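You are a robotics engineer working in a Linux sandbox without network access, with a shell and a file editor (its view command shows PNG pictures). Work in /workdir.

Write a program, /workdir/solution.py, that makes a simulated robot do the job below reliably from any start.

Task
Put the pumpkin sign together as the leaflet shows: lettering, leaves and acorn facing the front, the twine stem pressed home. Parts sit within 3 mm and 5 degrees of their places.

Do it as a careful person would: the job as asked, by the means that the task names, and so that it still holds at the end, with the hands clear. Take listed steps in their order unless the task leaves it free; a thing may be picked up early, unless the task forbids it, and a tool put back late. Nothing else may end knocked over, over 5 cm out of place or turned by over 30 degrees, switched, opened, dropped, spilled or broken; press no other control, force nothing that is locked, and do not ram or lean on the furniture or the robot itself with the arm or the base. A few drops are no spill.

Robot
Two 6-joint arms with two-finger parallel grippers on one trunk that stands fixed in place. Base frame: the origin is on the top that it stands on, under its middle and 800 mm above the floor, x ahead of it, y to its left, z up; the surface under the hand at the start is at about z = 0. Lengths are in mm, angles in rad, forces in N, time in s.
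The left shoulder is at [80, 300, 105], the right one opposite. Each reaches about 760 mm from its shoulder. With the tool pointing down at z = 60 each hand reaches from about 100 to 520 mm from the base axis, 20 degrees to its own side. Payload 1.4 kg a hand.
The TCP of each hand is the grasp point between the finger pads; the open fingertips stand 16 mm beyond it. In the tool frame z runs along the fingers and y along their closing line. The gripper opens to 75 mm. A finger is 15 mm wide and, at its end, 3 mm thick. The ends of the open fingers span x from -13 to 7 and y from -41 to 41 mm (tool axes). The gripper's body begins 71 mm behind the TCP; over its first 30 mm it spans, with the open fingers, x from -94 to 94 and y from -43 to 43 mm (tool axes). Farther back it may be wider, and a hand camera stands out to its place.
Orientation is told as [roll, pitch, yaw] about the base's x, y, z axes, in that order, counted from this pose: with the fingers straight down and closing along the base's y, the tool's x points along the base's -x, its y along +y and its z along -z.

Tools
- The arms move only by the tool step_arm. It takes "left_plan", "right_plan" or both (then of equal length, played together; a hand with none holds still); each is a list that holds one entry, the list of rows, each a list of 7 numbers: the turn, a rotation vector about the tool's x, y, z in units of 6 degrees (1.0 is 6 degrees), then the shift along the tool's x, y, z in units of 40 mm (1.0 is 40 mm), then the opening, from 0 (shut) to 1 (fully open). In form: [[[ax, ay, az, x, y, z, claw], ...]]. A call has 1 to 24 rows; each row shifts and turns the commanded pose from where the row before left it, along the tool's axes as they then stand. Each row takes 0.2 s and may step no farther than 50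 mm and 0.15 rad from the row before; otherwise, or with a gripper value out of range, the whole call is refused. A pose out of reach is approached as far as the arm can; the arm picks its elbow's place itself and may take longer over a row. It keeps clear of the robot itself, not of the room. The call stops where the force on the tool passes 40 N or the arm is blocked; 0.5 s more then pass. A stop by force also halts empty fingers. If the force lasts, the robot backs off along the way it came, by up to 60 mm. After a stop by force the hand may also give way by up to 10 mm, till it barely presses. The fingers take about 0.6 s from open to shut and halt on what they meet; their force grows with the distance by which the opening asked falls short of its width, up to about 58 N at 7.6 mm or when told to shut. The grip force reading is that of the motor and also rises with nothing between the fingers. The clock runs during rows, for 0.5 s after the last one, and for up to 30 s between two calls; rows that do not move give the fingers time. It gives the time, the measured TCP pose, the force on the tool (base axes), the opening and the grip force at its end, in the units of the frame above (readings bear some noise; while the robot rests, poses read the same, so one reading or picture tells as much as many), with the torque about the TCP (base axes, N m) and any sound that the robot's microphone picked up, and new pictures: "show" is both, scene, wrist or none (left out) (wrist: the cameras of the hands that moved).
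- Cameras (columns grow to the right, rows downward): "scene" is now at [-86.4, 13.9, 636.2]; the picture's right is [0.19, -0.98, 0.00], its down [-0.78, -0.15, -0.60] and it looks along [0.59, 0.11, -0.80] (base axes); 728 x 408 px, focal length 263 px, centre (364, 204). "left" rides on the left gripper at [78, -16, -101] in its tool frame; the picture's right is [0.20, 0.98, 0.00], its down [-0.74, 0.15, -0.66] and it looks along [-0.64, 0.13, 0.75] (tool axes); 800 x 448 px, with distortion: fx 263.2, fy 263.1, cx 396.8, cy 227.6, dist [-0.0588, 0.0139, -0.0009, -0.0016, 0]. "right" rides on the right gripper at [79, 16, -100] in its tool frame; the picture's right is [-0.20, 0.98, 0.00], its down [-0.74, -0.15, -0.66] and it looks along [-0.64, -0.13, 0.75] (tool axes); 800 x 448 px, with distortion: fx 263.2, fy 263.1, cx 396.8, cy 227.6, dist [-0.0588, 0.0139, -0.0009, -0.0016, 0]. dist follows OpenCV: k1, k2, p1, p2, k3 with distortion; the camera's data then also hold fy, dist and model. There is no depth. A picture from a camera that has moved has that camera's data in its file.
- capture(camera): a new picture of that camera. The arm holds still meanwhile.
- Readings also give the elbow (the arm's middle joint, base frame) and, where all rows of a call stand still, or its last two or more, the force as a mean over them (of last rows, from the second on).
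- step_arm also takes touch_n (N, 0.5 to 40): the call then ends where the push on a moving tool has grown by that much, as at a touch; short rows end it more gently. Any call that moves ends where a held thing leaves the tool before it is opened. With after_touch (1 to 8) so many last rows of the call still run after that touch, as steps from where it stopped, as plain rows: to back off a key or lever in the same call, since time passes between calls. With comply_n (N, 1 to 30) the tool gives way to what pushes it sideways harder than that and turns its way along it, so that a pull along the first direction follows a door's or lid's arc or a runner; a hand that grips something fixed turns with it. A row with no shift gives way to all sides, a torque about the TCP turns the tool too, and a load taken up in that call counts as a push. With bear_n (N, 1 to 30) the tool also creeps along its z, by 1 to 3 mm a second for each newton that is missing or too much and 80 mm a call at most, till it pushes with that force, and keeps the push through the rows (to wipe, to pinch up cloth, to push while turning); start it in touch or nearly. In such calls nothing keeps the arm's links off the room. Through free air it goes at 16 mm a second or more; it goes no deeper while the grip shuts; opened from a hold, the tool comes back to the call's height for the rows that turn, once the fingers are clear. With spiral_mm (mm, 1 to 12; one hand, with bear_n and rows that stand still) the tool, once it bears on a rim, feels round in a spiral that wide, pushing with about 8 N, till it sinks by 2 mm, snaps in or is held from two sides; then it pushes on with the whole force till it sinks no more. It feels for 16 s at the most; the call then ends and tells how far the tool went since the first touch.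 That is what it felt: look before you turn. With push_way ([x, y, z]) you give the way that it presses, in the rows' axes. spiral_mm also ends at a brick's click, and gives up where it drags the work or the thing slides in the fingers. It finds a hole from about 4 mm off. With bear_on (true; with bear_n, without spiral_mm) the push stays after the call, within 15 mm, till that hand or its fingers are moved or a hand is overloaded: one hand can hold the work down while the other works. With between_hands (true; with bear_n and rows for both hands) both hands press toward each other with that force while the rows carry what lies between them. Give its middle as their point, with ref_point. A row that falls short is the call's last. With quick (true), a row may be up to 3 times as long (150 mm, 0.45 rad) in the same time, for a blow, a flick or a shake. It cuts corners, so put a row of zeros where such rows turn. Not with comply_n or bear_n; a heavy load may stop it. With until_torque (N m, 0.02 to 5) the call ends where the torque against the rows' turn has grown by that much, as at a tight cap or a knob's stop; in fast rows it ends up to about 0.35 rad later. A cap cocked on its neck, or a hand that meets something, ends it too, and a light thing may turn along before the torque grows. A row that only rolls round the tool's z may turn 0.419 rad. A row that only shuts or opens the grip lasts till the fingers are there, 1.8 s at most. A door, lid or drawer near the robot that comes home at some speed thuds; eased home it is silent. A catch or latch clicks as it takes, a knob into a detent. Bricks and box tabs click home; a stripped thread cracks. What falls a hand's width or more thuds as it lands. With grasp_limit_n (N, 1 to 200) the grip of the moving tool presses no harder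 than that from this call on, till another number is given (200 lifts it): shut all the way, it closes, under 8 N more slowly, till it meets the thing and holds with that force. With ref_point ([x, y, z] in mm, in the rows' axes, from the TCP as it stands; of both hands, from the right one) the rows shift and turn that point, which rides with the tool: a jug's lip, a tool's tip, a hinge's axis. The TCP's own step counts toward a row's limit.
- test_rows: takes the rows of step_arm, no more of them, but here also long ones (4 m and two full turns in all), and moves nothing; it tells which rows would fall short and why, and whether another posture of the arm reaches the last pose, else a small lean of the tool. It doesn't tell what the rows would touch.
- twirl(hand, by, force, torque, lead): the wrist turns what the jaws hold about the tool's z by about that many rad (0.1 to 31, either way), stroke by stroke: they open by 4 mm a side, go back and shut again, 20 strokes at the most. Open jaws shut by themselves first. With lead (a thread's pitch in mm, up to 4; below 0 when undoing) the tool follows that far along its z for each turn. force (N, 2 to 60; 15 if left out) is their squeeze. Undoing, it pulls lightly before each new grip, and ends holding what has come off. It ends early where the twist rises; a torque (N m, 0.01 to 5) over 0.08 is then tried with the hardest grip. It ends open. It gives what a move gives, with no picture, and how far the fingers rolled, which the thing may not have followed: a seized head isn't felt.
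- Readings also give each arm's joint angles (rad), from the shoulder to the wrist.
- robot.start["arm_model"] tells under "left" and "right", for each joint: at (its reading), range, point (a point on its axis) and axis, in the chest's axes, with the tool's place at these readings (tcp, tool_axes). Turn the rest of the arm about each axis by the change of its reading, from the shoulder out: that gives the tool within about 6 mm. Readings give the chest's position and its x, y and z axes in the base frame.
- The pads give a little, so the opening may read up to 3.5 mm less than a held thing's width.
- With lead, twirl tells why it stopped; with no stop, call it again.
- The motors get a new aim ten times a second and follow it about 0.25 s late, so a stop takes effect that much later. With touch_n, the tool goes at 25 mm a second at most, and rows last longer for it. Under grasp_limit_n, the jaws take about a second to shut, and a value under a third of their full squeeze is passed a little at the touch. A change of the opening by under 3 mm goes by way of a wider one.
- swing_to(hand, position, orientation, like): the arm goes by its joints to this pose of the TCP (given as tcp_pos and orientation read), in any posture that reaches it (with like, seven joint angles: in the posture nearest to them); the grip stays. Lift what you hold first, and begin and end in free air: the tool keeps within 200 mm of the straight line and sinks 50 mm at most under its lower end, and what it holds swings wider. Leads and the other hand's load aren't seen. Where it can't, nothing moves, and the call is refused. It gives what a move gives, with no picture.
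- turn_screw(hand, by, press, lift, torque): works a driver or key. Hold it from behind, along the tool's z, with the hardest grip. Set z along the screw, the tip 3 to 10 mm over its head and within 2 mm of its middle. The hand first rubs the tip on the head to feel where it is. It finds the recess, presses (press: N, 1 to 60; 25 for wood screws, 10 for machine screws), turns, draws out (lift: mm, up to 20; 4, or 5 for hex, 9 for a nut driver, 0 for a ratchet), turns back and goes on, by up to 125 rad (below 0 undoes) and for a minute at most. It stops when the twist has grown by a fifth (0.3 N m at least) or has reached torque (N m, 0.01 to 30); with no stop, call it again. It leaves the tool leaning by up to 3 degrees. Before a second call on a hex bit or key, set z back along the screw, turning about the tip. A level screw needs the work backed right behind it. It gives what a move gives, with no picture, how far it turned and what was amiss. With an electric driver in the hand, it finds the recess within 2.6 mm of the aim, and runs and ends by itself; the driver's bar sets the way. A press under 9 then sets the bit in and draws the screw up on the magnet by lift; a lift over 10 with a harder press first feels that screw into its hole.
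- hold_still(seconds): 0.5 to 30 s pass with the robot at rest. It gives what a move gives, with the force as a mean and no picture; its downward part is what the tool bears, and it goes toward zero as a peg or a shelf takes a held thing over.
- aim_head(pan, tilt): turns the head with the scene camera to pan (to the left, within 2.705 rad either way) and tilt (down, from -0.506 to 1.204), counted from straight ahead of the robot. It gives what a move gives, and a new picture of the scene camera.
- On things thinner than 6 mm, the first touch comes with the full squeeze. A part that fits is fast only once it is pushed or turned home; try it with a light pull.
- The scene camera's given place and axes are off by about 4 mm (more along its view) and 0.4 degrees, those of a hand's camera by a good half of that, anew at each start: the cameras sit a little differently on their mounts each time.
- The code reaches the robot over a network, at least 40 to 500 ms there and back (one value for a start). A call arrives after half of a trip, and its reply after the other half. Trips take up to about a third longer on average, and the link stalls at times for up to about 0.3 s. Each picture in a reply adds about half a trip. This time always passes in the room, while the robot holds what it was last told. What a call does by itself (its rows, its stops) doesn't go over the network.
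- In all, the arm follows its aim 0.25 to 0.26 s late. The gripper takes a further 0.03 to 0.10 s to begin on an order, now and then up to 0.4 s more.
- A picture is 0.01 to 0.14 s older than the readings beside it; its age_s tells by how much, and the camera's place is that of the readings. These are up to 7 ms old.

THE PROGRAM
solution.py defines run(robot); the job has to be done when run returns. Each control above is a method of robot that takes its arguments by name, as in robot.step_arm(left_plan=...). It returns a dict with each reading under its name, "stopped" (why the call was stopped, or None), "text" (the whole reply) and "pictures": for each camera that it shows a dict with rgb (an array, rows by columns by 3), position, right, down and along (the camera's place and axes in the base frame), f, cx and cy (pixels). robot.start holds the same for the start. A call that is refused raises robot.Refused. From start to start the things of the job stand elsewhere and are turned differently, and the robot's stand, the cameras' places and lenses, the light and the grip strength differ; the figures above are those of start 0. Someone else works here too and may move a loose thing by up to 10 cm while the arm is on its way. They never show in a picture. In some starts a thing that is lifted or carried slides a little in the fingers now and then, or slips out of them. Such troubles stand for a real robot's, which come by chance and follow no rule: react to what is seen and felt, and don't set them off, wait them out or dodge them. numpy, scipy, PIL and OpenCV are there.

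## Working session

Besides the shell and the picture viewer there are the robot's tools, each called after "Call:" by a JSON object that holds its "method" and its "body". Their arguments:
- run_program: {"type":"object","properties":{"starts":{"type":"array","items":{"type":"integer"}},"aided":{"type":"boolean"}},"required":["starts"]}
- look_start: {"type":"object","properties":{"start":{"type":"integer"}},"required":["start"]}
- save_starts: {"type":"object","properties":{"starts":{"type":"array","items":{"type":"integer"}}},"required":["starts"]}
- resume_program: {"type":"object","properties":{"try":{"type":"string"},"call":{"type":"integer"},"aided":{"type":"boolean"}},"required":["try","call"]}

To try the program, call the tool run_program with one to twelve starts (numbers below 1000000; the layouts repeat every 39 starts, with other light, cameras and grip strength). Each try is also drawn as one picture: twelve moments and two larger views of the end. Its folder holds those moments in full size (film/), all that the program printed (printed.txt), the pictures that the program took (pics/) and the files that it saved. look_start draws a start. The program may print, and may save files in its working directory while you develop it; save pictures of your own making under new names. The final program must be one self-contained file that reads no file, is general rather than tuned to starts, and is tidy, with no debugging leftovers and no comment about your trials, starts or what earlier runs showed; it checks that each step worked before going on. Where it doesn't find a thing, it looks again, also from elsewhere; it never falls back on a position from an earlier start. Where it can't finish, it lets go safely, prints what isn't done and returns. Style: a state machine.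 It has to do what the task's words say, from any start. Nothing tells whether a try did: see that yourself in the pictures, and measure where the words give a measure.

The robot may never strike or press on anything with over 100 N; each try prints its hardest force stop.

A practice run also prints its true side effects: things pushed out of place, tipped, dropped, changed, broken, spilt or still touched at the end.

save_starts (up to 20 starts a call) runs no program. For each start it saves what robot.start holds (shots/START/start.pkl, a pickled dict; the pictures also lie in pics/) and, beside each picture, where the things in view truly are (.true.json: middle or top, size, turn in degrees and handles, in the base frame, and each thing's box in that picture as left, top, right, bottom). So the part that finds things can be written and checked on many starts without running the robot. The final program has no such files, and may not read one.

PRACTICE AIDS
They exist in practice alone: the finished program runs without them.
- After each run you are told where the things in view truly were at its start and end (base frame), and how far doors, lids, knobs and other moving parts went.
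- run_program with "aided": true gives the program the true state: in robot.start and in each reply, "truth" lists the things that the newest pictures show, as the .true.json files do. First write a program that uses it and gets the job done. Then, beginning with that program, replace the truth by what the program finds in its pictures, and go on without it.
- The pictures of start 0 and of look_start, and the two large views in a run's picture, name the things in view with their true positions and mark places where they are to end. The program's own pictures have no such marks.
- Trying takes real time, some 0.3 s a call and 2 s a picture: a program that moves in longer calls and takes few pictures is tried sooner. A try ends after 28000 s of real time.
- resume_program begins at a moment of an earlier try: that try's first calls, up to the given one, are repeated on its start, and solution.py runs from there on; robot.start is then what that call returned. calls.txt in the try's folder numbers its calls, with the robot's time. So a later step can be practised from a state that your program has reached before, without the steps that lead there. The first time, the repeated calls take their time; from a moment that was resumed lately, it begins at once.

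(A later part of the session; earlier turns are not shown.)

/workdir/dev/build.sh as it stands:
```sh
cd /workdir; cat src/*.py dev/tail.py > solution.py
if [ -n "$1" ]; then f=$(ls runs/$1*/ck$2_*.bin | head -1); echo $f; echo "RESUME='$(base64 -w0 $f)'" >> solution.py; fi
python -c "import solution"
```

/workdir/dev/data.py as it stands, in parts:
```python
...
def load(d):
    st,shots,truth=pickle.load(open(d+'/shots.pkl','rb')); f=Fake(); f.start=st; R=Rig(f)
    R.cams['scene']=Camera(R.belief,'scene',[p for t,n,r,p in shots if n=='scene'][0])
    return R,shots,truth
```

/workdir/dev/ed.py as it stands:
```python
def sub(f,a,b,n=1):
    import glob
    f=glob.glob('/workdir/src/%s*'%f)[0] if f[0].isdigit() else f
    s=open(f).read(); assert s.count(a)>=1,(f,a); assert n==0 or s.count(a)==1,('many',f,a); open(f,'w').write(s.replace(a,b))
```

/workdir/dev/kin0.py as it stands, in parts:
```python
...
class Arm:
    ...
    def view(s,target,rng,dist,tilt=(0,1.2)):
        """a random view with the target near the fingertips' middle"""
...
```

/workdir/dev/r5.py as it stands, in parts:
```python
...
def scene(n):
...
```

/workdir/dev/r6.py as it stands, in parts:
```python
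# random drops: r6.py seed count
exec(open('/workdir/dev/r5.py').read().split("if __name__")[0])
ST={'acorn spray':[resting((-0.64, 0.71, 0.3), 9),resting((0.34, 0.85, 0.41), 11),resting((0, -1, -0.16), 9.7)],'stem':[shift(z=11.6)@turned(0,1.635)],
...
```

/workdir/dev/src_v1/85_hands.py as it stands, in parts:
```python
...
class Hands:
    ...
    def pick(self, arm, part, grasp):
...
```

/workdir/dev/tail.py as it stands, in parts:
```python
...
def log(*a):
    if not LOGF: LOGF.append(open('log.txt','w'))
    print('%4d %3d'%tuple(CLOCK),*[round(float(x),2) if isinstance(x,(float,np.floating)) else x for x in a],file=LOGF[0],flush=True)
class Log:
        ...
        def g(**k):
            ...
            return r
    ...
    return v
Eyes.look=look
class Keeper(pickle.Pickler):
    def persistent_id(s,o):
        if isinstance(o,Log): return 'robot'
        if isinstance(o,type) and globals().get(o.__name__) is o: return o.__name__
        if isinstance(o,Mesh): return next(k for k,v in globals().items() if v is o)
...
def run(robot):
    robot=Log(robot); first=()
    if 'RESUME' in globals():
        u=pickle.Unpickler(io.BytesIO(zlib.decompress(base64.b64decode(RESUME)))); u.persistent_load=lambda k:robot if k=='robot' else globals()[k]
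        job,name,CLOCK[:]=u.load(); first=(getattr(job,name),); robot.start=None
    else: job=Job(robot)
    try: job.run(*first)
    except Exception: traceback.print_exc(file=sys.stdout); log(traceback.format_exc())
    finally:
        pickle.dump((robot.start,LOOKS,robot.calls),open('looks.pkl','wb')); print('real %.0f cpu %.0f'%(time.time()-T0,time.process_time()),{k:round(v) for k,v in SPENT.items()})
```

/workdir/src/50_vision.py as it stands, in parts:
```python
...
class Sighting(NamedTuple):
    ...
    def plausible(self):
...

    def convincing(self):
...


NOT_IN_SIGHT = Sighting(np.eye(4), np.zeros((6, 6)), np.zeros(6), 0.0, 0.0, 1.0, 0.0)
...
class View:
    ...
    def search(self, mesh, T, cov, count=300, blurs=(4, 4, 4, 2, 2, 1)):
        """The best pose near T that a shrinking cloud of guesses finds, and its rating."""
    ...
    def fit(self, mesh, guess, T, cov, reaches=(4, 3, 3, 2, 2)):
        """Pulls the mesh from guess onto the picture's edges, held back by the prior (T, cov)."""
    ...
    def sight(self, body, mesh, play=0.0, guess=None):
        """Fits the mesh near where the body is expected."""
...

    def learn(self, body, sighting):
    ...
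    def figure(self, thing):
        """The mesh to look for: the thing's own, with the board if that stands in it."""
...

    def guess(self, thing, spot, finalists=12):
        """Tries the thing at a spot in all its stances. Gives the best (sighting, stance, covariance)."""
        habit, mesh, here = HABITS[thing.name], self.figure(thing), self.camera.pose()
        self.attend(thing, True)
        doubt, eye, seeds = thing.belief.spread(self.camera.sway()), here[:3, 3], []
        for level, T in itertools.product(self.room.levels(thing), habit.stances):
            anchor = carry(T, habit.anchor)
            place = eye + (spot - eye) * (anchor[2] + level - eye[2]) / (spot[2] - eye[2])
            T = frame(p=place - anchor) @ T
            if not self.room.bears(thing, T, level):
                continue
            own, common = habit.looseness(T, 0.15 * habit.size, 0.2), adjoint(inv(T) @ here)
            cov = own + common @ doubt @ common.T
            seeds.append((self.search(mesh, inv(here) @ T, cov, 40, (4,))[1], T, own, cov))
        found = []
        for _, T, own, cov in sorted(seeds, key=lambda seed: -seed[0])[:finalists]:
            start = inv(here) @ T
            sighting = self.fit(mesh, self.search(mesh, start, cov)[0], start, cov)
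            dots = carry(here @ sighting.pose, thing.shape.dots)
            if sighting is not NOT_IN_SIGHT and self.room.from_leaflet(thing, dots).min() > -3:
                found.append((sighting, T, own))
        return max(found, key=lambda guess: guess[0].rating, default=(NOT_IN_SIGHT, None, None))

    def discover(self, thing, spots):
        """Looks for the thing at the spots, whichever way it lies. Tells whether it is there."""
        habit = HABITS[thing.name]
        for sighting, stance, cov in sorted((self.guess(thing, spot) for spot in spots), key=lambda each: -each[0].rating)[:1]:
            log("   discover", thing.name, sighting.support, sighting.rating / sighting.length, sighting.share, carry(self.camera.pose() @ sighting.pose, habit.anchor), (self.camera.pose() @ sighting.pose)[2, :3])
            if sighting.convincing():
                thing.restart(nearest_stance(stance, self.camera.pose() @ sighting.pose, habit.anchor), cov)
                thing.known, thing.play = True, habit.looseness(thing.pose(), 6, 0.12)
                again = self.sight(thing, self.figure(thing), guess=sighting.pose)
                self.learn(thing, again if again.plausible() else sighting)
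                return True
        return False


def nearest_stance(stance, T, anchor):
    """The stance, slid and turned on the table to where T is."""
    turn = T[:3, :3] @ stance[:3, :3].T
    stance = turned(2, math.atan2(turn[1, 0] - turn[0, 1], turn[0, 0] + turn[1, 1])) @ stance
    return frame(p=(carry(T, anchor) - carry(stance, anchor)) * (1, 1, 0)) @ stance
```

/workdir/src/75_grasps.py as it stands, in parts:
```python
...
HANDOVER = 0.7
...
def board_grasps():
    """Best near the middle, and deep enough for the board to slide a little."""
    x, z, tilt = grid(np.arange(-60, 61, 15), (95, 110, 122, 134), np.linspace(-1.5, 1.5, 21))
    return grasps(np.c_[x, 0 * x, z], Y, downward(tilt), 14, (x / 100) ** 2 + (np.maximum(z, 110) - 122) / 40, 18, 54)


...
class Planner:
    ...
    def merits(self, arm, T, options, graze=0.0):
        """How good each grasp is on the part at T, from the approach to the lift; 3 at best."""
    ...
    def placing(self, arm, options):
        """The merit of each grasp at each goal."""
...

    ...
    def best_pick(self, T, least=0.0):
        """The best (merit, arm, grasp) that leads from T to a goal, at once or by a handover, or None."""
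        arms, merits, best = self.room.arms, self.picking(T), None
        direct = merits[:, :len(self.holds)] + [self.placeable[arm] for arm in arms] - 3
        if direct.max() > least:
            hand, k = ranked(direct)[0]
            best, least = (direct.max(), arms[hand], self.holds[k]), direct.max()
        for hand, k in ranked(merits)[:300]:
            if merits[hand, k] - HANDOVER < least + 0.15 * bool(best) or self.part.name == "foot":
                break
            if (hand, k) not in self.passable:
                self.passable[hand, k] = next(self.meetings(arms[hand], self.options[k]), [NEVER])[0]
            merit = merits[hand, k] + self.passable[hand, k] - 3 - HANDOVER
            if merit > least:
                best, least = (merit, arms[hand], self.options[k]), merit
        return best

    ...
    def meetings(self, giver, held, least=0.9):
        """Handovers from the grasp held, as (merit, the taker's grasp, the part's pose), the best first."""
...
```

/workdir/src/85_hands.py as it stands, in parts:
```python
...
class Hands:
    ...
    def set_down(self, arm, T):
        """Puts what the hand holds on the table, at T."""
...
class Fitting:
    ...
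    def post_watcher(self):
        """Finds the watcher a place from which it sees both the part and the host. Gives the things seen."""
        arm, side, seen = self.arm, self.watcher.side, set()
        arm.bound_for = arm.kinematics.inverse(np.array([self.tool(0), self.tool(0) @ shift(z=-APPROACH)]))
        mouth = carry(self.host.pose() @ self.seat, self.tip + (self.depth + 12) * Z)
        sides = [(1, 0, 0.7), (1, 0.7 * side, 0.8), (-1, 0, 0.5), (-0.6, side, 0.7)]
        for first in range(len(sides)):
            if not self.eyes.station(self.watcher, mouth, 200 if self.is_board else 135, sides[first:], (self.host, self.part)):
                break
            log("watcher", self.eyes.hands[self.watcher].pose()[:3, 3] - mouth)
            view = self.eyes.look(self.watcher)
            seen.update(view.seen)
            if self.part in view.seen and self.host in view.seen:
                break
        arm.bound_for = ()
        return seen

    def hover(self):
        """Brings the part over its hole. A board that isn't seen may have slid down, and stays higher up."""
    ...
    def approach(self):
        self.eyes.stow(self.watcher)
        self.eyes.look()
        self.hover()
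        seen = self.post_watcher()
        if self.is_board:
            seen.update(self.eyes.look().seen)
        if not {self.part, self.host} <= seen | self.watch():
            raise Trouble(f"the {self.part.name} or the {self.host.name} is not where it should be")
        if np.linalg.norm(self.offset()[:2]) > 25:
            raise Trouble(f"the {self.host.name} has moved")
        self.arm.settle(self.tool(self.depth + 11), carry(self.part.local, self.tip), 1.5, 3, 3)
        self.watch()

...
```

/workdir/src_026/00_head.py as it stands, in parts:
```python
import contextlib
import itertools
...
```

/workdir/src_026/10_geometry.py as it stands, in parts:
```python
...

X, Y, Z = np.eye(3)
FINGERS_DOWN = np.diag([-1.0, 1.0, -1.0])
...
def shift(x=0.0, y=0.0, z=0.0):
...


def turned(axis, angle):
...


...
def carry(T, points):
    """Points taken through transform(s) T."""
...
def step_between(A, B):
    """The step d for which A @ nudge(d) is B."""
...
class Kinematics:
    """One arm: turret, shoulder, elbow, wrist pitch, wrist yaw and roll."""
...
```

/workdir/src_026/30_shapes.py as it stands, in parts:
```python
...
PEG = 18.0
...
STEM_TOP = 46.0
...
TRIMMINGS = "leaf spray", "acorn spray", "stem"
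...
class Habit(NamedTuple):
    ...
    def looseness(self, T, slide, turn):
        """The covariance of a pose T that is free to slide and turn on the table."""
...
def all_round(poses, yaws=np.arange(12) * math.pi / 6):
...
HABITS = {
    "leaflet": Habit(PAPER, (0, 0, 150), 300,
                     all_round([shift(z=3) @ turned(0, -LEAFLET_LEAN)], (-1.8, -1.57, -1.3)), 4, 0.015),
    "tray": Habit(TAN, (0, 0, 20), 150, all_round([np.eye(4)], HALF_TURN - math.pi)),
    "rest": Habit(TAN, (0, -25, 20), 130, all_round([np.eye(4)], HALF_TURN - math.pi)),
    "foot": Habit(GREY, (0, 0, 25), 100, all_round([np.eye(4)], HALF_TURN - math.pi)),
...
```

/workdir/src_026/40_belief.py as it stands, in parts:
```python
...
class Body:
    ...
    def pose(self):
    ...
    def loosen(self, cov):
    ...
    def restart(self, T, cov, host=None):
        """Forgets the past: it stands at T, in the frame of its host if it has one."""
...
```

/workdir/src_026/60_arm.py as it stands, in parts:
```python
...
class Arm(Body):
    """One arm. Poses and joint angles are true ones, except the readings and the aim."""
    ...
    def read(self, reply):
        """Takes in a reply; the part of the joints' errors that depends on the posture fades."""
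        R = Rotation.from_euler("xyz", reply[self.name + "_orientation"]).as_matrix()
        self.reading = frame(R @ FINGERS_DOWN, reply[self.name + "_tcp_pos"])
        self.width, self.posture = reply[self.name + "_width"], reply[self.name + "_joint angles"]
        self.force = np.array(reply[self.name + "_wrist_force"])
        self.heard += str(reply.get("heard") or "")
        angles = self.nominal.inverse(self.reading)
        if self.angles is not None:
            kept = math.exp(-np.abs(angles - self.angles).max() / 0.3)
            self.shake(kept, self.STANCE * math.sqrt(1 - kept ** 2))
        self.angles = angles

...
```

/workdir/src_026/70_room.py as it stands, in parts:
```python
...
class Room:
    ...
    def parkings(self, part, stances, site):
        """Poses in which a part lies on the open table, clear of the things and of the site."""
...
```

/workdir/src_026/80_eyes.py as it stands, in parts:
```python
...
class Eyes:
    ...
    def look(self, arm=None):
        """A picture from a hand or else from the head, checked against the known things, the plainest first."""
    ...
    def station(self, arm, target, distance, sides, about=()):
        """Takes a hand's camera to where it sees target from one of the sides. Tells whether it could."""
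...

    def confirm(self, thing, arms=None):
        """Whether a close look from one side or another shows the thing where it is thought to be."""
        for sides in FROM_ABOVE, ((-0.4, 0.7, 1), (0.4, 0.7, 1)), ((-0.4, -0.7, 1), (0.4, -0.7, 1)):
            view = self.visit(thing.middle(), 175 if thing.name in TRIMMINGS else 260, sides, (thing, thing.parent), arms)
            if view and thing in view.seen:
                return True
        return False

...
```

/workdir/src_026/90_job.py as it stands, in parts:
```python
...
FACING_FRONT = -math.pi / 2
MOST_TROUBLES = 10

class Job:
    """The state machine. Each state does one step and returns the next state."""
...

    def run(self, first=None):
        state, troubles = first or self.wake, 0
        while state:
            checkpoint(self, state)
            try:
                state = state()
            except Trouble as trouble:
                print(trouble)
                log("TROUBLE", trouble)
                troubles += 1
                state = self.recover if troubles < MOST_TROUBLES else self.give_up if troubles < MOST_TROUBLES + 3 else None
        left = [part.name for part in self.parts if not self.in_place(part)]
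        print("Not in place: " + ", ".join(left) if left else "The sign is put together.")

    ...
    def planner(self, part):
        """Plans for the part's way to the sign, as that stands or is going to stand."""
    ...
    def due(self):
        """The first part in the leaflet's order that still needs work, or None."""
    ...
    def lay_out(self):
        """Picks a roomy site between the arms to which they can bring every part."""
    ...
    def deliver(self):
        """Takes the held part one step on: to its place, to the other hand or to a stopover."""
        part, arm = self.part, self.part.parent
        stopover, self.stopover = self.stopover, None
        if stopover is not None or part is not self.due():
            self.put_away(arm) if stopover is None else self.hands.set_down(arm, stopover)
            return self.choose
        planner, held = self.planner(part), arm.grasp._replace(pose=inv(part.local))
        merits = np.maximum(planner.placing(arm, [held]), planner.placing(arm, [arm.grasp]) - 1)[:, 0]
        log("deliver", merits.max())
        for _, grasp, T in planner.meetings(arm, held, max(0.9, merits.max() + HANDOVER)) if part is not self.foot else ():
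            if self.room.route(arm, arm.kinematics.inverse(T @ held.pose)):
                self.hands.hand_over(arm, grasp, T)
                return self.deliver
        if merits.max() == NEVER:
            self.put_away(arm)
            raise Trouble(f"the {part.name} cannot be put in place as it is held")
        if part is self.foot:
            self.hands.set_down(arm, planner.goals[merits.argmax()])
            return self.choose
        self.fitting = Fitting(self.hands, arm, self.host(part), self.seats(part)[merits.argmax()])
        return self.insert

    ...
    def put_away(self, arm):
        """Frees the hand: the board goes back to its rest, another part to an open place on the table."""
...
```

```bash
cd /workdir; cat > /tmp/e.py <<'E'
exec(open('dev/ed.py').read())
sub('85','''        self.hover()
        seen = self.post_watcher()
''','''        self.hover()
        self.part.loosen(self.part.play / 4)
        seen = self.post_watcher()
''')
sub('60','''        self.force = np.array(reply[self.name + "_wrist_force"])
''','')
sub('90','''    def run(self, first=None):
        state, troubles = first or self.wake, 0
''','''    def run(self):
        state, troubles = self.wake, 0
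''')
sub('90','MOST_TROUBLES = 10','MOST_TROUBLES = 16')
sub('dev/tail.py','''Eyes.look=look
''','''Eyes.look=look
_read=Arm.read
def read(self,reply): _read(self,reply); self.force=np.array(reply[self.name+'_wrist_force'])
Arm.read=read
''')
sub('dev/tail.py',"first=(getattr(job,name),);","job.wake=getattr(job,name);")
sub('dev/tail.py',"job.run(*first)","job.run()")
E
python /tmp/e.py
cat > dev/final.py <<'E'
import glob,re,ast,sys
text=''.join(open(f).read() for f in sorted(glob.glob('/workdir/src/*.py')))
text=''.join(l for l in text.splitlines(True) if not re.match(r'\s*(log|checkpoint)\(',l))
ast.parse(text); open(sys.argv[1],'w').write(text)
E
python dev/final.py /tmp/final.py; awk 'length>120{print FILENAME": "FNR": "length}' /tmp/final.py | wc -l; awk 'length>120{print FNR": "$0}' /tmp/final.py; python -m pyflakes /tmp/final.py 2>&1 | head; wc /tmp/final.py
python - <<'E'
import ast,collections,re
t=open('/tmp/final.py').read(); tree=ast.parse(t)
words=collections.Counter(re.findall(r'\w+',t))
names=set()
for n in ast.walk(tree):
    if isinstance(n,(ast.FunctionDef,ast.ClassDef)): names.add(n.name)
    if isinstance(n,ast.Name) and isinstance(n.ctx,ast.Store): names.add(n.id)
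    if isinstance(n,ast.Attribute) and isinstance(n.ctx,ast.Store): names.add(n.attr)
    if isinstance(n,ast.alias): names.add(n.asname or n.name)
loads=collections.Counter()
for n in ast.walk(tree):
    if isinstance(n,ast.Name) and isinstance(n.ctx,ast.Load): loads[n.id]+=1
    if isinstance(n,ast.Attribute) and isinstance(n.ctx,ast.Load): loads[n.attr]+=1
print('unused:',sorted(n for n in names if not loads[n]))
for f in ast.walk(tree):
    if isinstance(f,ast.FunctionDef):
        st={n.id for n in ast.walk(f) if isinstance(n,ast.Name) and isinstance(n.ctx,ast.Store)}|{a.arg for a in f.args.args}
        ld={n.id for n in ast.walk(f) if isinstance(n,ast.Name) and isinstance(n.ctx,ast.Load)}
        if st-ld-{'_','self'}: print(f.name,st-ld-{'_','self'})
E
```

```text
14
353:              ((9.5 * side - 34.5, -6, 18), (9.5 * side + 34.5, 4, 68)), ((26 * side - 13, 0, 8), (26 * side + 13, 3, 18))]
446:         all_round([shift(z=11.6) @ turned(0, 1.635)]), [np.eye(4), shift(z=PEG), shift(z=STEM_TOP) @ turned(0, math.pi)]],
885:         best = max((self.fit(shape, self.search(shape, T, cov)[0], T, cov) for T in seeds), key=lambda each: each.rating)
936:         for sighting, stance, cov in sorted((self.guess(thing, spot) for spot in spots), key=lambda each: -each[0].rating)[:1]:
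973:         self.nominal, self.kinematics = (Kinematics(start["arm_model"][name], start["chest position"]) for _ in range(2))
1120:             if np.linalg.norm(miss) < within and np.linalg.norm(step_between(self.pose(), T)[3:]) < 0.015 * within + 0.008:
1293:         vias = ends[0] + share * (ends[1] - ends[0]) + (0, -0.25, -0.1, 0, 0, 0) + spread * self.random.normal(size=(count, 6))
1637:             view = self.visit(thing.middle(), 175 if thing.name in TRIMMINGS else 260, sides, (thing, thing.parent), arms)
1770:         return any([arm.load in self.eyes.look(eye).seen for eye in ((arm, None) if arm.load.name == "board" else (arm,))])
1892:             if not self.eyes.station(self.watcher, mouth, 200 if self.is_board else 135, sides[first:], (self.host, self.part)):
2040:                 state = self.recover if troubles < MOST_TROUBLES else self.give_up if troubles < MOST_TROUBLES + 3 else None
2179:         if part.name in TRIMMINGS and self.detours[part] < 3 and (pick is None or pick[0] < 1.5 - 0.5 * self.detours[part]):
2198:         places = T @ turned(2, np.outer((0.5, 0.9, 1.2, 1.5), (1, -1)).ravel()) if stands else self.room.parkings(part, [T], self.site)
2224:         for _, grasp, T in planner.meetings(arm, held, max(0.9, merits.max() + HANDOVER)) if part is not self.foot else ():
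python3.13: No module named pyflakes
  2324  13392 113788 /tmp/final.py
unused: ['X', '_']
```

```bash
cd /workdir; cat > /tmp/e.py <<'E'
exec(open('dev/ed.py').read())
sub('10','X, Y, Z = np.eye(3)','Y, Z = np.eye(3)[1:]')
sub('30','''             ((9.5 * side - 34.5, -6, 18), (9.5 * side + 34.5, 4, 68)), ((26 * side - 13, 0, 8), (26 * side + 13, 3, 18))]
''','''             ((9.5 * side - 34.5, -6, 18), (9.5 * side + 34.5, 4, 68)),
             ((26 * side - 13, 0, 8), (26 * side + 13, 3, 18))]
''')
sub('30','''        all_round([shift(z=11.6) @ turned(0, 1.635)]), [np.eye(4), shift(z=PEG), shift(z=STEM_TOP) @ turned(0, math.pi)]],
        2, 0.05),
''','''        all_round([shift(z=11.6) @ turned(0, 1.635)]),
        [np.eye(4), shift(z=PEG), shift(z=STEM_TOP) @ turned(0, math.pi)]], 2, 0.05),
''')
sub('50','''        best = max((self.fit(shape, self.search(shape, T, cov)[0], T, cov) for T in seeds), key=lambda each: each.rating)
''','''        fits = [self.fit(shape, self.search(shape, T, cov)[0], T, cov) for T in seeds]
        best = max(fits, key=lambda sighting: sighting.rating)
''')
s=open('src/50_vision.py').read()
a=s.index('    def discover('); b=s.index('def nearest_stance')
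s=s[:a]+'''    def discover(self, thing, spots):
        """Looks for the thing at the spots, whichever way it lies, and notes it if it is there."""
        habit = HABITS[thing.name]
        sighting, stance, cov = best_guess(self.guess(thing, spot) for spot in spots)
        log("   discover", thing.name, sighting.support, sighting.rating / sighting.length, sighting.share, carry(self.camera.pose() @ sighting.pose, habit.anchor), (self.camera.pose() @ sighting.pose)[2, :3])
        if sighting.convincing():
            thing.restart(nearest_stance(stance, self.camera.pose() @ sighting.pose, habit.anchor), cov)
            thing.known, thing.play = True, habit.looseness(thing.pose(), 6, 0.12)
            again = self.sight(thing, self.figure(thing), guess=sighting.pose)
            self.learn(thing, again if again.plausible() else sighting)


def best_guess(guesses):
    return max(guesses, key=lambda guess: guess[0].rating, default=(NOT_IN_SIGHT, None, None))


'''+s[b:]
open('src/50_vision.py','w').write(s)
sub('50','        return max(found, key=lambda guess: guess[0].rating, default=(NOT_IN_SIGHT, None, None))','        return best_guess(found)')
sub('60','''        self.nominal, self.kinematics = (Kinematics(start["arm_model"][name], start["chest position"]) for _ in range(2))
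''','''        model = start["arm_model"][name], start["chest position"]
        self.nominal, self.kinematics = Kinematics(*model), Kinematics(*model)
''')
sub('60','''            if np.linalg.norm(miss) < within and np.linalg.norm(step_between(self.pose(), T)[3:]) < 0.015 * within + 0.008:
''','''            askew = np.linalg.norm(step_between(self.pose(), T)[3:])
            if np.linalg.norm(miss) < within and askew < 0.015 * within + 0.008:
''')
sub('70','''        vias = ends[0] + share * (ends[1] - ends[0]) + (0, -0.25, -0.1, 0, 0, 0) + spread * self.random.normal(size=(count, 6))
''','''        strays = (0, -0.25, -0.1, 0, 0, 0) + spread * self.random.normal(size=(count, 6))
        vias = ends[0] + share * (ends[1] - ends[0]) + strays
''')
sub('80','''    def confirm(self, thing, arms=None):''','''    def confirm(self, thing):''')
sub('80','''sides, (thing, thing.parent), arms)
            if view and thing''','''sides, (thing, thing.parent))
            if view and thing''')
sub('85','''        return any([arm.load in self.eyes.look(eye).seen for eye in ((arm, None) if arm.load.name == "board" else (arm,))])
''','''        views = [self.eyes.look(arm)]
        if arm.load.name == "board":
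            views.append(self.eyes.look())
        return any(arm.load in view.seen for view in views)
''')
sub('85','''        for first in range(len(sides)):
            if not self.eyes.station(self.watcher, mouth, 200 if self.is_board else 135, sides[first:], (self.host, self.part)):
''','''        distance = 200 if self.is_board else 135
        for first in range(len(sides)):
            if not self.eyes.station(self.watcher, mouth, distance, sides[first:], (self.host, self.part)):
''')
sub('90','''                state = self.recover if troubles < MOST_TROUBLES else self.give_up if troubles < MOST_TROUBLES + 3 else None
''','''                if troubles > MOST_TROUBLES + 3:
                    break
                state = self.recover if troubles <= MOST_TROUBLES else self.give_up
''')
sub('90','''        if part.name in TRIMMINGS and self.detours[part] < 3 and (pick is None or pick[0] < 1.5 - 0.5 * self.detours[part]):
''','''        awkward = pick is None or pick[0] < 1.5 - 0.5 * self.detours[part]
        if awkward and part.name in TRIMMINGS and self.detours[part] < 3:
''')
sub('90','''        places = T @ turned(2, np.outer((0.5, 0.9, 1.2, 1.5), (1, -1)).ravel()) if stands else self.room.parkings(part, [T], self.site)
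''','''        twists = turned(2, np.outer((0.5, 0.9, 1.2, 1.5), (1, -1)).ravel())
        places = T @ twists if stands else self.room.parkings(part, [T], self.site)
''')
sub('90','''        for _, grasp, T in planner.meetings(arm, held, max(0.9, merits.max() + HANDOVER)) if part is not self.foot else ():
''','''        meetings = () if part is self.foot else planner.meetings(arm, held, max(0.9, merits.max() + HANDOVER))
        for _, grasp, T in meetings:
''')
sub('90','''        if stopover is not None or part is not self.due():
            self.put_away(arm) if stopover is None else self.hands.set_down(arm, stopover)
            return self.choose
''','''        if stopover is not None:
            self.hands.set_down(arm, stopover)
            return self.choose
        if part is not self.due():
            self.put_away(arm)
            return self.choose
''')
sub('00','import contextlib','''"""Puts the pumpkin sign together: foot, board, twine stem, acorn spray and leaf spray.

Models of the parts are fitted to the pictures' edges, and one filter learns from the fits where the things,
the cameras and the soft arms truly are. One hand fits a part while the other hand's camera watches.
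The state machine is the class Job. Lengths are in mm, angles in rad and forces in N.
"""
import contextlib''')
E
python /tmp/e.py; grep -n "discover(\|confirm(" src/*.py; grep -nw X src/*.py; python dev/final.py /tmp/final.py; awk 'length>120{print FNR": "$0}' /tmp/final.py; sh dev/build.sh; cat dev/r5.py | head -30
```

```text
src/50_vision.py:360:    def discover(self, thing, spots):
src/80_eyes.py:39:                view.discover(thing, self.near(view, thing, carry(thing.pose(), HABITS[thing.name].anchor), 130)[:2])
src/80_eyes.py:77:    def confirm(self, thing):
src/80_eyes.py:111:                    view.discover(thing, view.spots(thing, 3))
src/80_eyes.py:141:                view.discover(thing, [place, *self.near(view, thing, place, 80)[:2]])
src/90_job.py:100:        if not (part.known and self.eyes.confirm(part)):
src/90_job.py:111:            if self.eyes.confirm(part):
# perturbed dry runs from surveyed scenes: r5.py seed layouts...
exec(open('/workdir/dev/replay.py').read())
rng=np.random.default_rng(int(sys.argv[1])); S=sigmas(1,.01)
def scene(n):
    fs=[f for f in sorted(glob.glob('/workdir/runs/02[2-9]_*/ck*_lay_out.bin')) if int(re.search(r'start(\d+)',f)[1])%39==n]
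    if not fs: return None
    u=pickle.Unpickler(io.BytesIO(zlib.decompress(open(fs[rng.integers(len(fs))],'rb').read()))); u.persistent_load=lambda k:None if k=='robot' else globals()[k]
    job=u.load()[0]; job.room.random=np.random.default_rng(rng.integers(1e6))
    for a in job.arms:
        a.angles=STOWED*(a.side,1,1,1,1,1); a.correct(rng.normal(size=6)*Arm.OFFSETS*.8-a.offsets)
    for k,t in job.things.items():
        t.graze=0.0
        s=np.array((1,1,.7,.01,.01,.02) if k=='acorn spray' else (.7,.7,.2,.002,.002,.005))
        t.local=frame(p=rng.normal(size=3)*s[:3])@t.local@frame(rot(rng.normal(size=3)*s[3:]))
    return job
def dry(job,row,state,prep=None):
    t0=time.time(); job.locate=lambda p:None; note=[]; troubles=0
    def grab(arm,g): note.append(arm.name[0]); job.part.graze=0.0; job.picked=arm,g
    job.grab=grab; job.hands.lift=lambda a:None; job.eyes.look=lambda a:None
    job.hands.twist=lambda arm,T:(job.part.restart(T,S),note.append('tw'))
    for _ in range(120):
        name=state.__name__
        if name=='review': break
        if name=='deliver':
            p=job.part
            if job.stopover is not None: p.restart(job.stopover,S); row+=' | D%s %s(%d %d)'%(p.name[:2],note[-1],*job.stopover[:2,3]); job.stopover=None
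            else:
                PL=job.planner(p); arm,g=job.picked; m=(PL.best_pick(p.pose()) or [-9])[0]; row+=' | %s %s%.1f%s'%(p.name[:2],arm.name[0],m,'' if PL.placing(arm,[g]).max()>1 else '>')
                p.restart(job.site,S) if p is job.foot else (p.restart(job.seats(p)[0],S,job.host(p)),job.detours.clear())
            state=job.choose; continue
```

```bash
cd /workdir; cat > dev/t5.py <<'E'
src=open('/workdir/dev/r5.py').read(); exec(src[:src.index('def dry')])
for n in map(int,sys.argv[2:]):
    job=scene(n)
    if not job: continue
    job.lay_out(); job.foot.restart(job.site,S); PL=job.planner(job.board); m,arm,g=PL.best_pick(job.board.pose()) or (0,None,None)
    print(n,job.site[:2,3],'%.1f'%m,arm and arm.name[0],g and g.pose[:3,3].round(0),g and 'tilt %.2f'%math.atan2(g.pose[0,2],-g.pose[2,2]),g and ('direct' if PL.placing(arm,[g]).max()>1 else 'handover'),flush=True)
E
(timeout 550 python dev/t5.py 1 $(seq 0 19) > /tmp/a.txt & timeout 550 python dev/t5.py 1 $(seq 20 38) > /tmp/b.txt; wait); cat /tmp/a.txt /tmp/b.txt
```

```text
0 [170.   0.] 3.0 l [  0.   0. 124.] tilt 0.30 direct
1 [180.   0.] 2.8 r [ 30.   0. 124.] tilt -0.45 direct
2 [180.   0.] 2.6 r [ 61.   0. 124.] tilt -0.90 direct
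3 [140.   0.] 2.8 r [ 45.   0. 124.] tilt -0.45 direct
4 [250.   0.] 2.1 r [ 62.   0. 124.] tilt -1.20 direct
5 [170.   0.] 2.6 r [ 61.   0. 124.] tilt -0.75 direct
6 [140.   0.] 2.9 l [  0.   0. 124.] tilt 0.30 direct
7 [210.   0.] 2.9 l [  0.   0. 124.] tilt 0.45 direct
8 [220.   0.] 2.4 r [ 62.   0. 124.] tilt -1.20 direct
9 [130.   0.] 3.0 l [  0.   0. 124.] tilt 0.30 direct
10 [150.   0.] 1.9 l [ 60.   0. 124.] tilt 0.30 direct
11 [160.   0.] 2.5 r [ 61.   0. 124.] tilt -0.75 direct
12 [230.  10.] 2.4 r [ 62.   0. 124.] tilt -1.20 direct
13 [170.   0.] 3.0 l [  0.   0. 124.] tilt 0.30 direct
14 [190.   0.] 2.9 l [  0.   0. 124.] tilt 0.45 direct
15 [220.  20.] 2.3 r [ 62.   0. 124.] tilt -1.20 direct
16 [190.   0.] 2.9 l [  0.   0. 124.] tilt 0.45 direct
17 [190.   0.] 3.0 l [  0.   0. 124.] tilt 0.30 direct
18 [240.   0.] 2.5 l [  1.   0. 124.] tilt 0.15 direct
19 [130.   0.] 0.9 l [62.  0. 95.] tilt -1.20 handover
20 [130.   0.] 1.2 l [  1.   0. 112.] tilt 0.15 direct
21 [200. 150.] 1.5 l [-60.   0. 124.] tilt -0.30 handover
22 [160.  40.] 0.9 l [-60.   0. 124.] tilt -0.30 handover
23 [130. -50.] 3.0 r [ -0.   0. 124.] tilt -0.30 direct
24 [360. -40.] 2.9 r [ 15.   0. 124.] tilt -0.45 direct
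25 [180.   0.] 2.9 r [ -0.   0. 124.] tilt -0.45 direct
26 [240.   0.] 2.2 r [ 61.   0. 124.] tilt -0.90 direct
27 [130.   0.] 1.3 l [  1.   0. 112.] tilt 0.15 direct
28 [130. -50.] 3.0 l [  0.   0. 124.] tilt 0.30 direct
29 [130.  10.] 2.1 l [ 45.   0. 124.] tilt 0.30 direct
30 [130.   0.] 2.2 l [ 15.   0. 124.] tilt 0.30 direct
31 [200.   0.] 2.3 l [ 15.   0. 124.] tilt 0.30 direct
32 [220.   0.] 2.7 l [ 15.   0. 124.] tilt 0.45 direct
33 [160.   0.] 3.0 l [  0.   0. 124.] tilt 0.30 direct
34 [170.   0.] 2.7 r [ 45.   0. 124.] tilt -0.45 direct
35 [170.   0.] 2.2 l [ 15.   0. 124.] tilt 0.30 direct
36 [130.   0.] 1.6 l [ 62.   0. 110.] tilt -1.20 handover
37 [190.   0.] 1.6 l [62.  0. 95.] tilt -1.20 handover
38 [170.  20.] 1.9 l [ 60.   0. 124.] tilt 0.30 direct
```

```bash
cd /workdir; cat > /tmp/e.py <<'E'
exec(open('dev/ed.py').read())
sub('75','(x / 100) ** 2 + (np.maximum(z, 110) - 122) / 40,','(x / 100) ** 2 + 0.3 * (z > 125),')
E
python /tmp/e.py; L="10 19 20 21 22 27 29 36 37 38"; timeout 550 python dev/t5.py 1 $L > /tmp/a.txt & sed 's/^for n in/HOLDS["board"]=[g._replace(cost=g.cost-0.3*(g.pose[2,3]>128)) for g in HOLDS["board"]]\nfor n in/' dev/t5.py > /tmp/t5o.py;  timeout 550 python /tmp/t5o.py 1 $L > /tmp/b.txt; wait; paste /tmp/a.txt /tmp/b.txt
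```

```text
10 [150.   0.] 1.9 l [ 60.   0. 124.] tilt 0.30 direct	10 [150.   0.] 1.9 l [ 60.   0. 124.] tilt 0.30 direct
19 [130. 100.] 1.3 r [ 62.   0. 123.] tilt -1.35 direct	19 [130. 100.] 1.4 r [ 62.   0. 135.] tilt -1.35 direct
20 [130.  50.] 0.8 l [-60.   0. 124.] tilt -0.30 handover	20 [130.  50.] 0.9 l [-59.   0. 136.] tilt -0.15 handover
21 [190.  60.] 1.1 l [-60.   0. 124.] tilt -0.30 handover	21 [190.  60.] 1.2 l [-60.   0. 124.] tilt -0.30 handover
22 [160.  40.] 0.8 l [-60.   0. 124.] tilt -0.30 handover	22 [160.  40.] 0.8 l [-61.   0. 124.] tilt -0.15 handover
27 [130.   0.] 1.0 l [  1.   0. 112.] tilt 0.15 direct	27 [170.   0.] 1.1 l [-61.   0. 124.] tilt -0.15 handover
29 [130.  10.] 2.3 l [ 15.   0. 124.] tilt 0.30 direct	29 [130.  10.] 2.3 l [ 15.   0. 124.] tilt 0.30 direct
36 [130.   0.] 1.4 l [ 62.   0. 122.] tilt -1.05 handover	36 [130.   0.] 1.5 l [ 62.   0. 134.] tilt -1.05 handover
37 [190.   0.] 1.3 l [62.  0. 95.] tilt -1.20 handover	37 [190.   0.] 1.3 l [62.  0. 95.] tilt -1.20 handover
38 [170.  10.] 0.7 l [-61.   0. 124.] tilt -0.15 handover	38 [170.  10.] 0.8 l [-61.   0. 124.] tilt -0.15 handover
```

```bash
cd /workdir; sh dev/build.sh; rm -rf src_028; cp -r src src_028; tail -c 300 solution.py
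```

```text
    try: job.run()
    except Exception: traceback.print_exc(file=sys.stdout); log(traceback.format_exc())
    finally:
        pickle.dump((robot.start,LOOKS,robot.calls),open('looks.pkl','wb')); print('real %.0f cpu %.0f'%(time.time()-T0,time.process_time()),{k:round(v) for k,v in SPENT.items()})
```

Call:
{"method": "run_program", "body": {"starts": [214,215,217,222,231,232,233,205,216,199,210,223]}}

```text
start 214: the program ran to its end; ended at 897 s after 591 calls; force stops 0; side effects: none; picture: runs/028_start214/film.png
truly, at the start (base frame, mm): slotted sign foot middle [212.0, 188.0, 16.0], turned 124.0 degrees; pumpkin-shaped sign board middle [286.0, 437.0, 87.0], turned -92.0 degrees; acorn spray middle [113.0, -41.0, 16.0], turned -55.0 degrees; leaf spray middle [230.0, -55.0, 51.0], turned -90.0 degrees; twine stem middle [340.0, 0.0, 39.0], turned 0.0 degrees; fabric maple leaf middle [352.0, -252.0, 0.0], its own corners [[369.0, -292.0, 0.0], [373.0, -214.0, 0.0], [329.0, -208.0, 0.0], [324.0, -293.0, 0.0]], 100% lying open; fabric maple leaf middle [467.0, -285.0, 0.0], its own corners [[488.0, -324.0, 0.0], [485.0, -245.0, 0.0], [440.0, -244.0, 0.0], [443.0, -329.0, 0.0]], 100% lying open; sign leaflet middle [504.0, 138.0, 133.0], turned -90.0 degrees; fabric maple leaf middle [397.0, -387.0, 0.0], its own corners [[402.0, -431.0, 0.0], [429.0, -357.0, 0.0], [388.0, -338.0, 0.0], [358.0, -418.0, 0.0]], 100% lying open; fabric maple leaf middle [282.0, -351.0, 0.0], its own corners [[284.0, -395.0, 0.0], [316.0, -322.0, 0.0], [276.0, -301.0, 0.0], [242.0, -380.0, 0.0]], 100% lying open; fabric maple leaf middle [515.0, -419.0, 0.0], its own corners [[482.0, -390.0, 0.0], [512.0, -463.0, 0.0], [555.0, -448.0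, 0.0], [522.0, -369.0, 0.0]], 100% lying open; large pine cone middle [575.0, -234.0, 31.0], turned 0.0 degrees; fabric maple leaf middle [215.0, -263.0, 0.0], its own corners [[256.0, -249.0, 0.0], [178.0, -239.0, 0.0], [169.0, -283.0, 0.0], [254.0, -294.0, 0.0]], 100% lying open; large pine cone middle [620.0, -306.0, 33.0], turned 70.0 degrees; large pine cone middle [605.0, -400.0, 35.0], turned 140.0 degrees; sign rest middle [286.0, 437.0, 14.0], turned -92.0 degrees
truly, at the end (base frame, mm): slotted sign foot middle [131.0, 112.0, 16.0], turned 90.0 degrees; pumpkin-shaped sign board middle [131.0, 112.0, 92.0], turned -90.0 degrees; acorn spray middle [123.0, 167.0, 198.0], turned -90.0 degrees; leaf spray middle [130.0, 56.0, 198.0], turned -90.0 degrees; twine stem middle [131.0, 112.0, 178.0], turned 25.0 degrees; sign rest middle [286.0, 437.0, 14.0], turned -92.0 degrees; fabric maple leaf middle [209.0, -458.0, 0.0], its own corners [[252.0, -459.0, 0.0], [183.0, -422.0, 0.0], [159.0, -460.0, 0.0], [235.0, -500.0, 0.0]], 100% lying open; fabric maple leaf middle [282.0, -351.0, 0.0], its own corners [[284.0, -395.0, 0.0], [316.0, -322.0, 0.0], [276.0, -301.0, 0.0], [242.0, -380.0, 0.0]], 100% lying open; fabric maple leaf middle [215.0, -263.0, 0.0], its own corners [[256.0, -249.0, 0.0], [178.0, -239.0, 0.0], [169.0, -283.0, 0.0], [254.0, -294.0, 0.0]], 100% lying open; fabric maple leaf middle [397.0, -387.0, 0.0], its own corners [[402.0, -431.0, 0.0], [429.0, -357.0, 0.0], [388.0, -338.0, 0.0], [358.0, -418.0, 0.0]], 100% lying open; mini pumpkin middle [280.0, 645.0, 36.0], turned -5.0 degrees; fabric maple leaf middle [352.0, -252.0, 0.0], its own corners [[369.0, -292.0, 0.0], [373.0, -214.0, 0.0], [329.0, -208.0, 0.0], [324.0, -293.0, 0.0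]], 100% lying open; tall foam gourd middle [270.0, 717.0, 75.0], turned -76.0 degrees; wooden crate middle [250.0, 710.0, 55.0], turned 0.0 degrees; fabric maple leaf middle [467.0, -285.0, 0.0], its own corners [[488.0, -324.0, 0.0], [485.0, -245.0, 0.0], [440.0, -244.0, 0.0], [443.0, -329.0, 0.0]], 100% lying open
truly, parts that move: lantern door turns from 0 (shut) to 120 (open) degrees: 0 at the start, 0 to 0 on the way, 0 at the end
the right arm was stopped: stopped in row 3 (right hand): the arm was blocked; the commanded pose is now the measured one
the acorn spray is not where it was
The sign is put together.
real 1794 cpu 194 {'aim_head': 4, 'step_arm': 888, 'hold_still': 164, 'capture': 329, 'swing_to': 6}

start 215: the program ran to its end; ended at 897 s after 565 calls; force stops 0; side effects: none; picture: runs/028_start215/film.png
truly, at the start (base frame, mm): slotted sign foot middle [253.0, 217.0, 16.0], turned 123.0 degrees; pumpkin-shaped sign board middle [300.0, 482.0, 87.0], turned -75.0 degrees; acorn spray middle [595.0, -120.0, 16.0], turned 21.0 degrees; leaf spray middle [244.0, -21.0, 51.0], turned -80.0 degrees; twine stem middle [343.0, 52.0, 39.0], turned 10.0 degrees; fabric maple leaf middle [447.0, -337.0, 0.0], its own corners [[452.0, -381.0, 0.0], [479.0, -307.0, 0.0], [438.0, -288.0, 0.0], [408.0, -368.0, 0.0]], 100% lying open; fabric maple leaf middle [332.0, -301.0, 0.0], its own corners [[334.0, -345.0, 0.0], [366.0, -272.0, 0.0], [326.0, -251.0, 0.0], [292.0, -330.0, 0.0]], 100% lying open; fabric maple leaf middle [402.0, -202.0, 0.0], its own corners [[419.0, -242.0, 0.0], [423.0, -164.0, 0.0], [379.0, -158.0, 0.0], [374.0, -243.0, 0.0]], 100% lying open; sign leaflet middle [558.0, 240.0, 133.0], turned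 -82.0 degrees; fabric maple leaf middle [517.0, -235.0, 0.0], its own corners [[538.0, -274.0, 0.0], [535.0, -195.0, 0.0], [490.0, -194.0, 0.0], [493.0, -279.0, 0.0]], 100% lying open; fabric maple leaf middle [265.0, -213.0, 0.0], its own corners [[306.0, -199.0, 0.0], [228.0, -189.0, 0.0], [219.0, -233.0, 0.0], [304.0, -244.0, 0.0]], 100% lying open; fabric maple leaf middle [259.0, -408.0, 0.0], its own corners [[302.0, -409.0, 0.0], [233.0, -372.0, 0.0], [209.0, -410.0, 0.0], [285.0, -450.0, 0.0]], 100% lying open; fabric maple leaf middle [565.0, -369.0, 0.0], its own corners [[532.0, -340.0, 0.0], [562.0, -413.0, 0.0], [605.0, -398.0, 0.0], [572.0, -319.0, 0.0]], 100% lying open; sign rest middle [300.0, 482.0, 14.0], turned -75.0 degrees; large pine cone middle [625.0, -184.0, 31.0], turned 0.0 degrees; large pine cone middle [655.0, -350.0, 35.0], turned 140.0 degrees
truly, at the end (base frame, mm): slotted sign foot middle [130.0, 41.0, 16.0], turned 90.0 degrees; pumpkin-shaped sign board middle [130.0, 41.0, 92.0], turned -90.0 degrees; acorn spray middle [122.0, 96.0, 198.0], turned -90.0 degrees; leaf spray middle [130.0, -15.0, 198.0], turned -90.0 degrees; twine stem middle [130.0, 41.0, 178.0], turned 26.0 degrees; fabric maple leaf middle [259.0, -408.0, 0.0], its own corners [[302.0, -409.0, 0.0], [233.0, -372.0, 0.0], [209.0, -410.0, 0.0], [285.0, -450.0, 0.0]], 100% lying open; sign rest middle [300.0, 482.0, 14.0], turned -75.0 degrees; fabric maple leaf middle [332.0, -301.0, 0.0], its own corners [[334.0, -345.0, 0.0], [366.0, -272.0, 0.0], [326.0, -251.0, 0.0], [292.0, -330.0, 0.0]], 100% lying open; fabric maple leaf middle [265.0, -213.0, 0.0], its own corners [[306.0, -199.0, 0.0], [228.0, -189.0, 0.0], [219.0, -233.0, 0.0], [304.0, -244.0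, 0.0]], 100% lying open; fabric maple leaf middle [447.0, -337.0, 0.0], its own corners [[452.0, -381.0, 0.0], [479.0, -307.0, 0.0], [438.0, -288.0, 0.0], [408.0, -368.0, 0.0]], 100% lying open; fabric maple leaf middle [402.0, -202.0, 0.0], its own corners [[419.0, -242.0, 0.0], [423.0, -164.0, 0.0], [379.0, -158.0, 0.0], [374.0, -243.0, 0.0]], 100% lying open
truly, parts that move: middle bench drawer slides from 0 (shut) to 360 (open) mm: 0 at the start, 0 to 0 on the way, 0 at the end; lantern door turns from 0 (shut) to 120 (open) degrees: 0 at the start, 0 to 0 on the way, 0 at the end; right bench drawer slides from 0 (shut) to 360 (open) mm: 0 at the start, 0 to 0 on the way, 0 at the end
the right arm was stopped: out of reach
the acorn spray is not where it was
The sign is put together.
real 1979 cpu 251 {'aim_head': 3, 'step_arm': 951, 'hold_still': 151, 'capture': 323, 'swing_to': 6}

start 217: the program ran to its end; ended at 1312 s after 687 calls; force stops 0; side effects: none; picture: runs/028_start217/film.png
truly, at the start (base frame, mm): slotted sign foot middle [247.0, 222.0, 16.0], turned -143.0 degrees; pumpkin-shaped sign board middle [312.0, 459.0, 87.0], turned -83.0 degrees; acorn spray middle [200.0, 5.0, 11.0], turned -168.0 degrees; leaf spray middle [265.0, -31.0, 51.0], turned -94.0 degrees; twine stem middle [475.0, 7.0, 10.0], turned -92.0 degrees; fabric maple leaf middle [447.0, -337.0, 0.0], its own corners [[452.0, -381.0, 0.0], [479.0, -307.0, 0.0], [438.0, -288.0, 0.0], [408.0, -368.0, 0.0]], 100% lying open; fabric maple leaf middle [332.0, -301.0, 0.0], its own corners [[334.0, -345.0, 0.0], [366.0, -272.0, 0.0], [326.0, -251.0, 0.0], [292.0, -330.0, 0.0]], 100% lying open; fabric maple leaf middle [402.0, -202.0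, 0.0], its own corners [[419.0, -242.0, 0.0], [423.0, -164.0, 0.0], [379.0, -158.0, 0.0], [374.0, -243.0, 0.0]], 100% lying open; fabric maple leaf middle [517.0, -235.0, 0.0], its own corners [[538.0, -274.0, 0.0], [535.0, -195.0, 0.0], [490.0, -194.0, 0.0], [493.0, -279.0, 0.0]], 100% lying open; sign leaflet middle [587.0, 279.0, 133.0], turned -92.0 degrees; fabric maple leaf middle [265.0, -213.0, 0.0], its own corners [[306.0, -199.0, 0.0], [228.0, -189.0, 0.0], [219.0, -233.0, 0.0], [304.0, -244.0, 0.0]], 100% lying open; sign rest middle [312.0, 459.0, 14.0], turned -83.0 degrees; fabric maple leaf middle [259.0, -408.0, 0.0], its own corners [[302.0, -409.0, 0.0], [233.0, -372.0, 0.0], [209.0, -410.0, 0.0], [285.0, -450.0, 0.0]], 100% lying open; fabric maple leaf middle [565.0, -369.0, 0.0], its own corners [[532.0, -340.0, 0.0], [562.0, -413.0, 0.0], [605.0, -398.0, 0.0], [572.0, -319.0, 0.0]], 100% lying open; large pine cone middle [625.0, -184.0, 31.0], turned 0.0 degrees; large pine cone middle [655.0, -350.0, 35.0], turned 140.0 degrees
truly, at the end (base frame, mm): slotted sign foot middle [157.0, 38.0, 16.0], turned 90.0 degrees; pumpkin-shaped sign board middle [157.0, 37.0, 92.0], turned -90.0 degrees; acorn spray middle [149.0, 93.0, 198.0], turned -91.0 degrees; leaf spray middle [156.0, -19.0, 198.0], turned -91.0 degrees; twine stem middle [157.0, 37.0, 178.0], turned -162.0 degrees; sign rest middle [312.0, 459.0, 14.0], turned -83.0 degrees; fabric maple leaf middle [259.0, -408.0, 0.0], its own corners [[302.0, -409.0, 0.0], [233.0, -372.0, 0.0], [209.0, -410.0, 0.0], [285.0, -450.0, 0.0]], 100% lying open; fabric maple leaf middle [332.0, -301.0, 0.0], its own corners [[334.0, -345.0, 0.0], [366.0, -272.0, 0.0], [326.0, -251.0, 0.0], [292.0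, -330.0, 0.0]], 100% lying open; fabric maple leaf middle [265.0, -213.0, 0.0], its own corners [[306.0, -199.0, 0.0], [228.0, -189.0, 0.0], [219.0, -233.0, 0.0], [304.0, -244.0, 0.0]], 100% lying open; fabric maple leaf middle [447.0, -337.0, 0.0], its own corners [[452.0, -381.0, 0.0], [479.0, -307.0, 0.0], [438.0, -288.0, 0.0], [408.0, -368.0, 0.0]], 100% lying open; fabric maple leaf middle [402.0, -202.0, 0.0], its own corners [[419.0, -242.0, 0.0], [423.0, -164.0, 0.0], [379.0, -158.0, 0.0], [374.0, -243.0, 0.0]], 100% lying open
truly, parts that move: middle bench drawer slides from 0 (shut) to 360 (open) mm: 0 at the start, 0 to 0 on the way, 0 at the end; lantern door turns from 0 (shut) to 120 (open) degrees: 0 at the start, 0 to 0 on the way, 0 at the end; right bench drawer slides from 0 (shut) to 360 (open) mm: 0 at the start, 0 to 0 on the way, 0 at the end
not to be seen: leaflet
The sign is put together.
real 2483 cpu 349 {'aim_head': 4, 'step_arm': 1240, 'hold_still': 224, 'capture': 409, 'swing_to': 3}

start 222: the program ran to its end; ended at 788 s after 521 calls; force stops 0; side effects: none; picture: runs/028_start222/film.png
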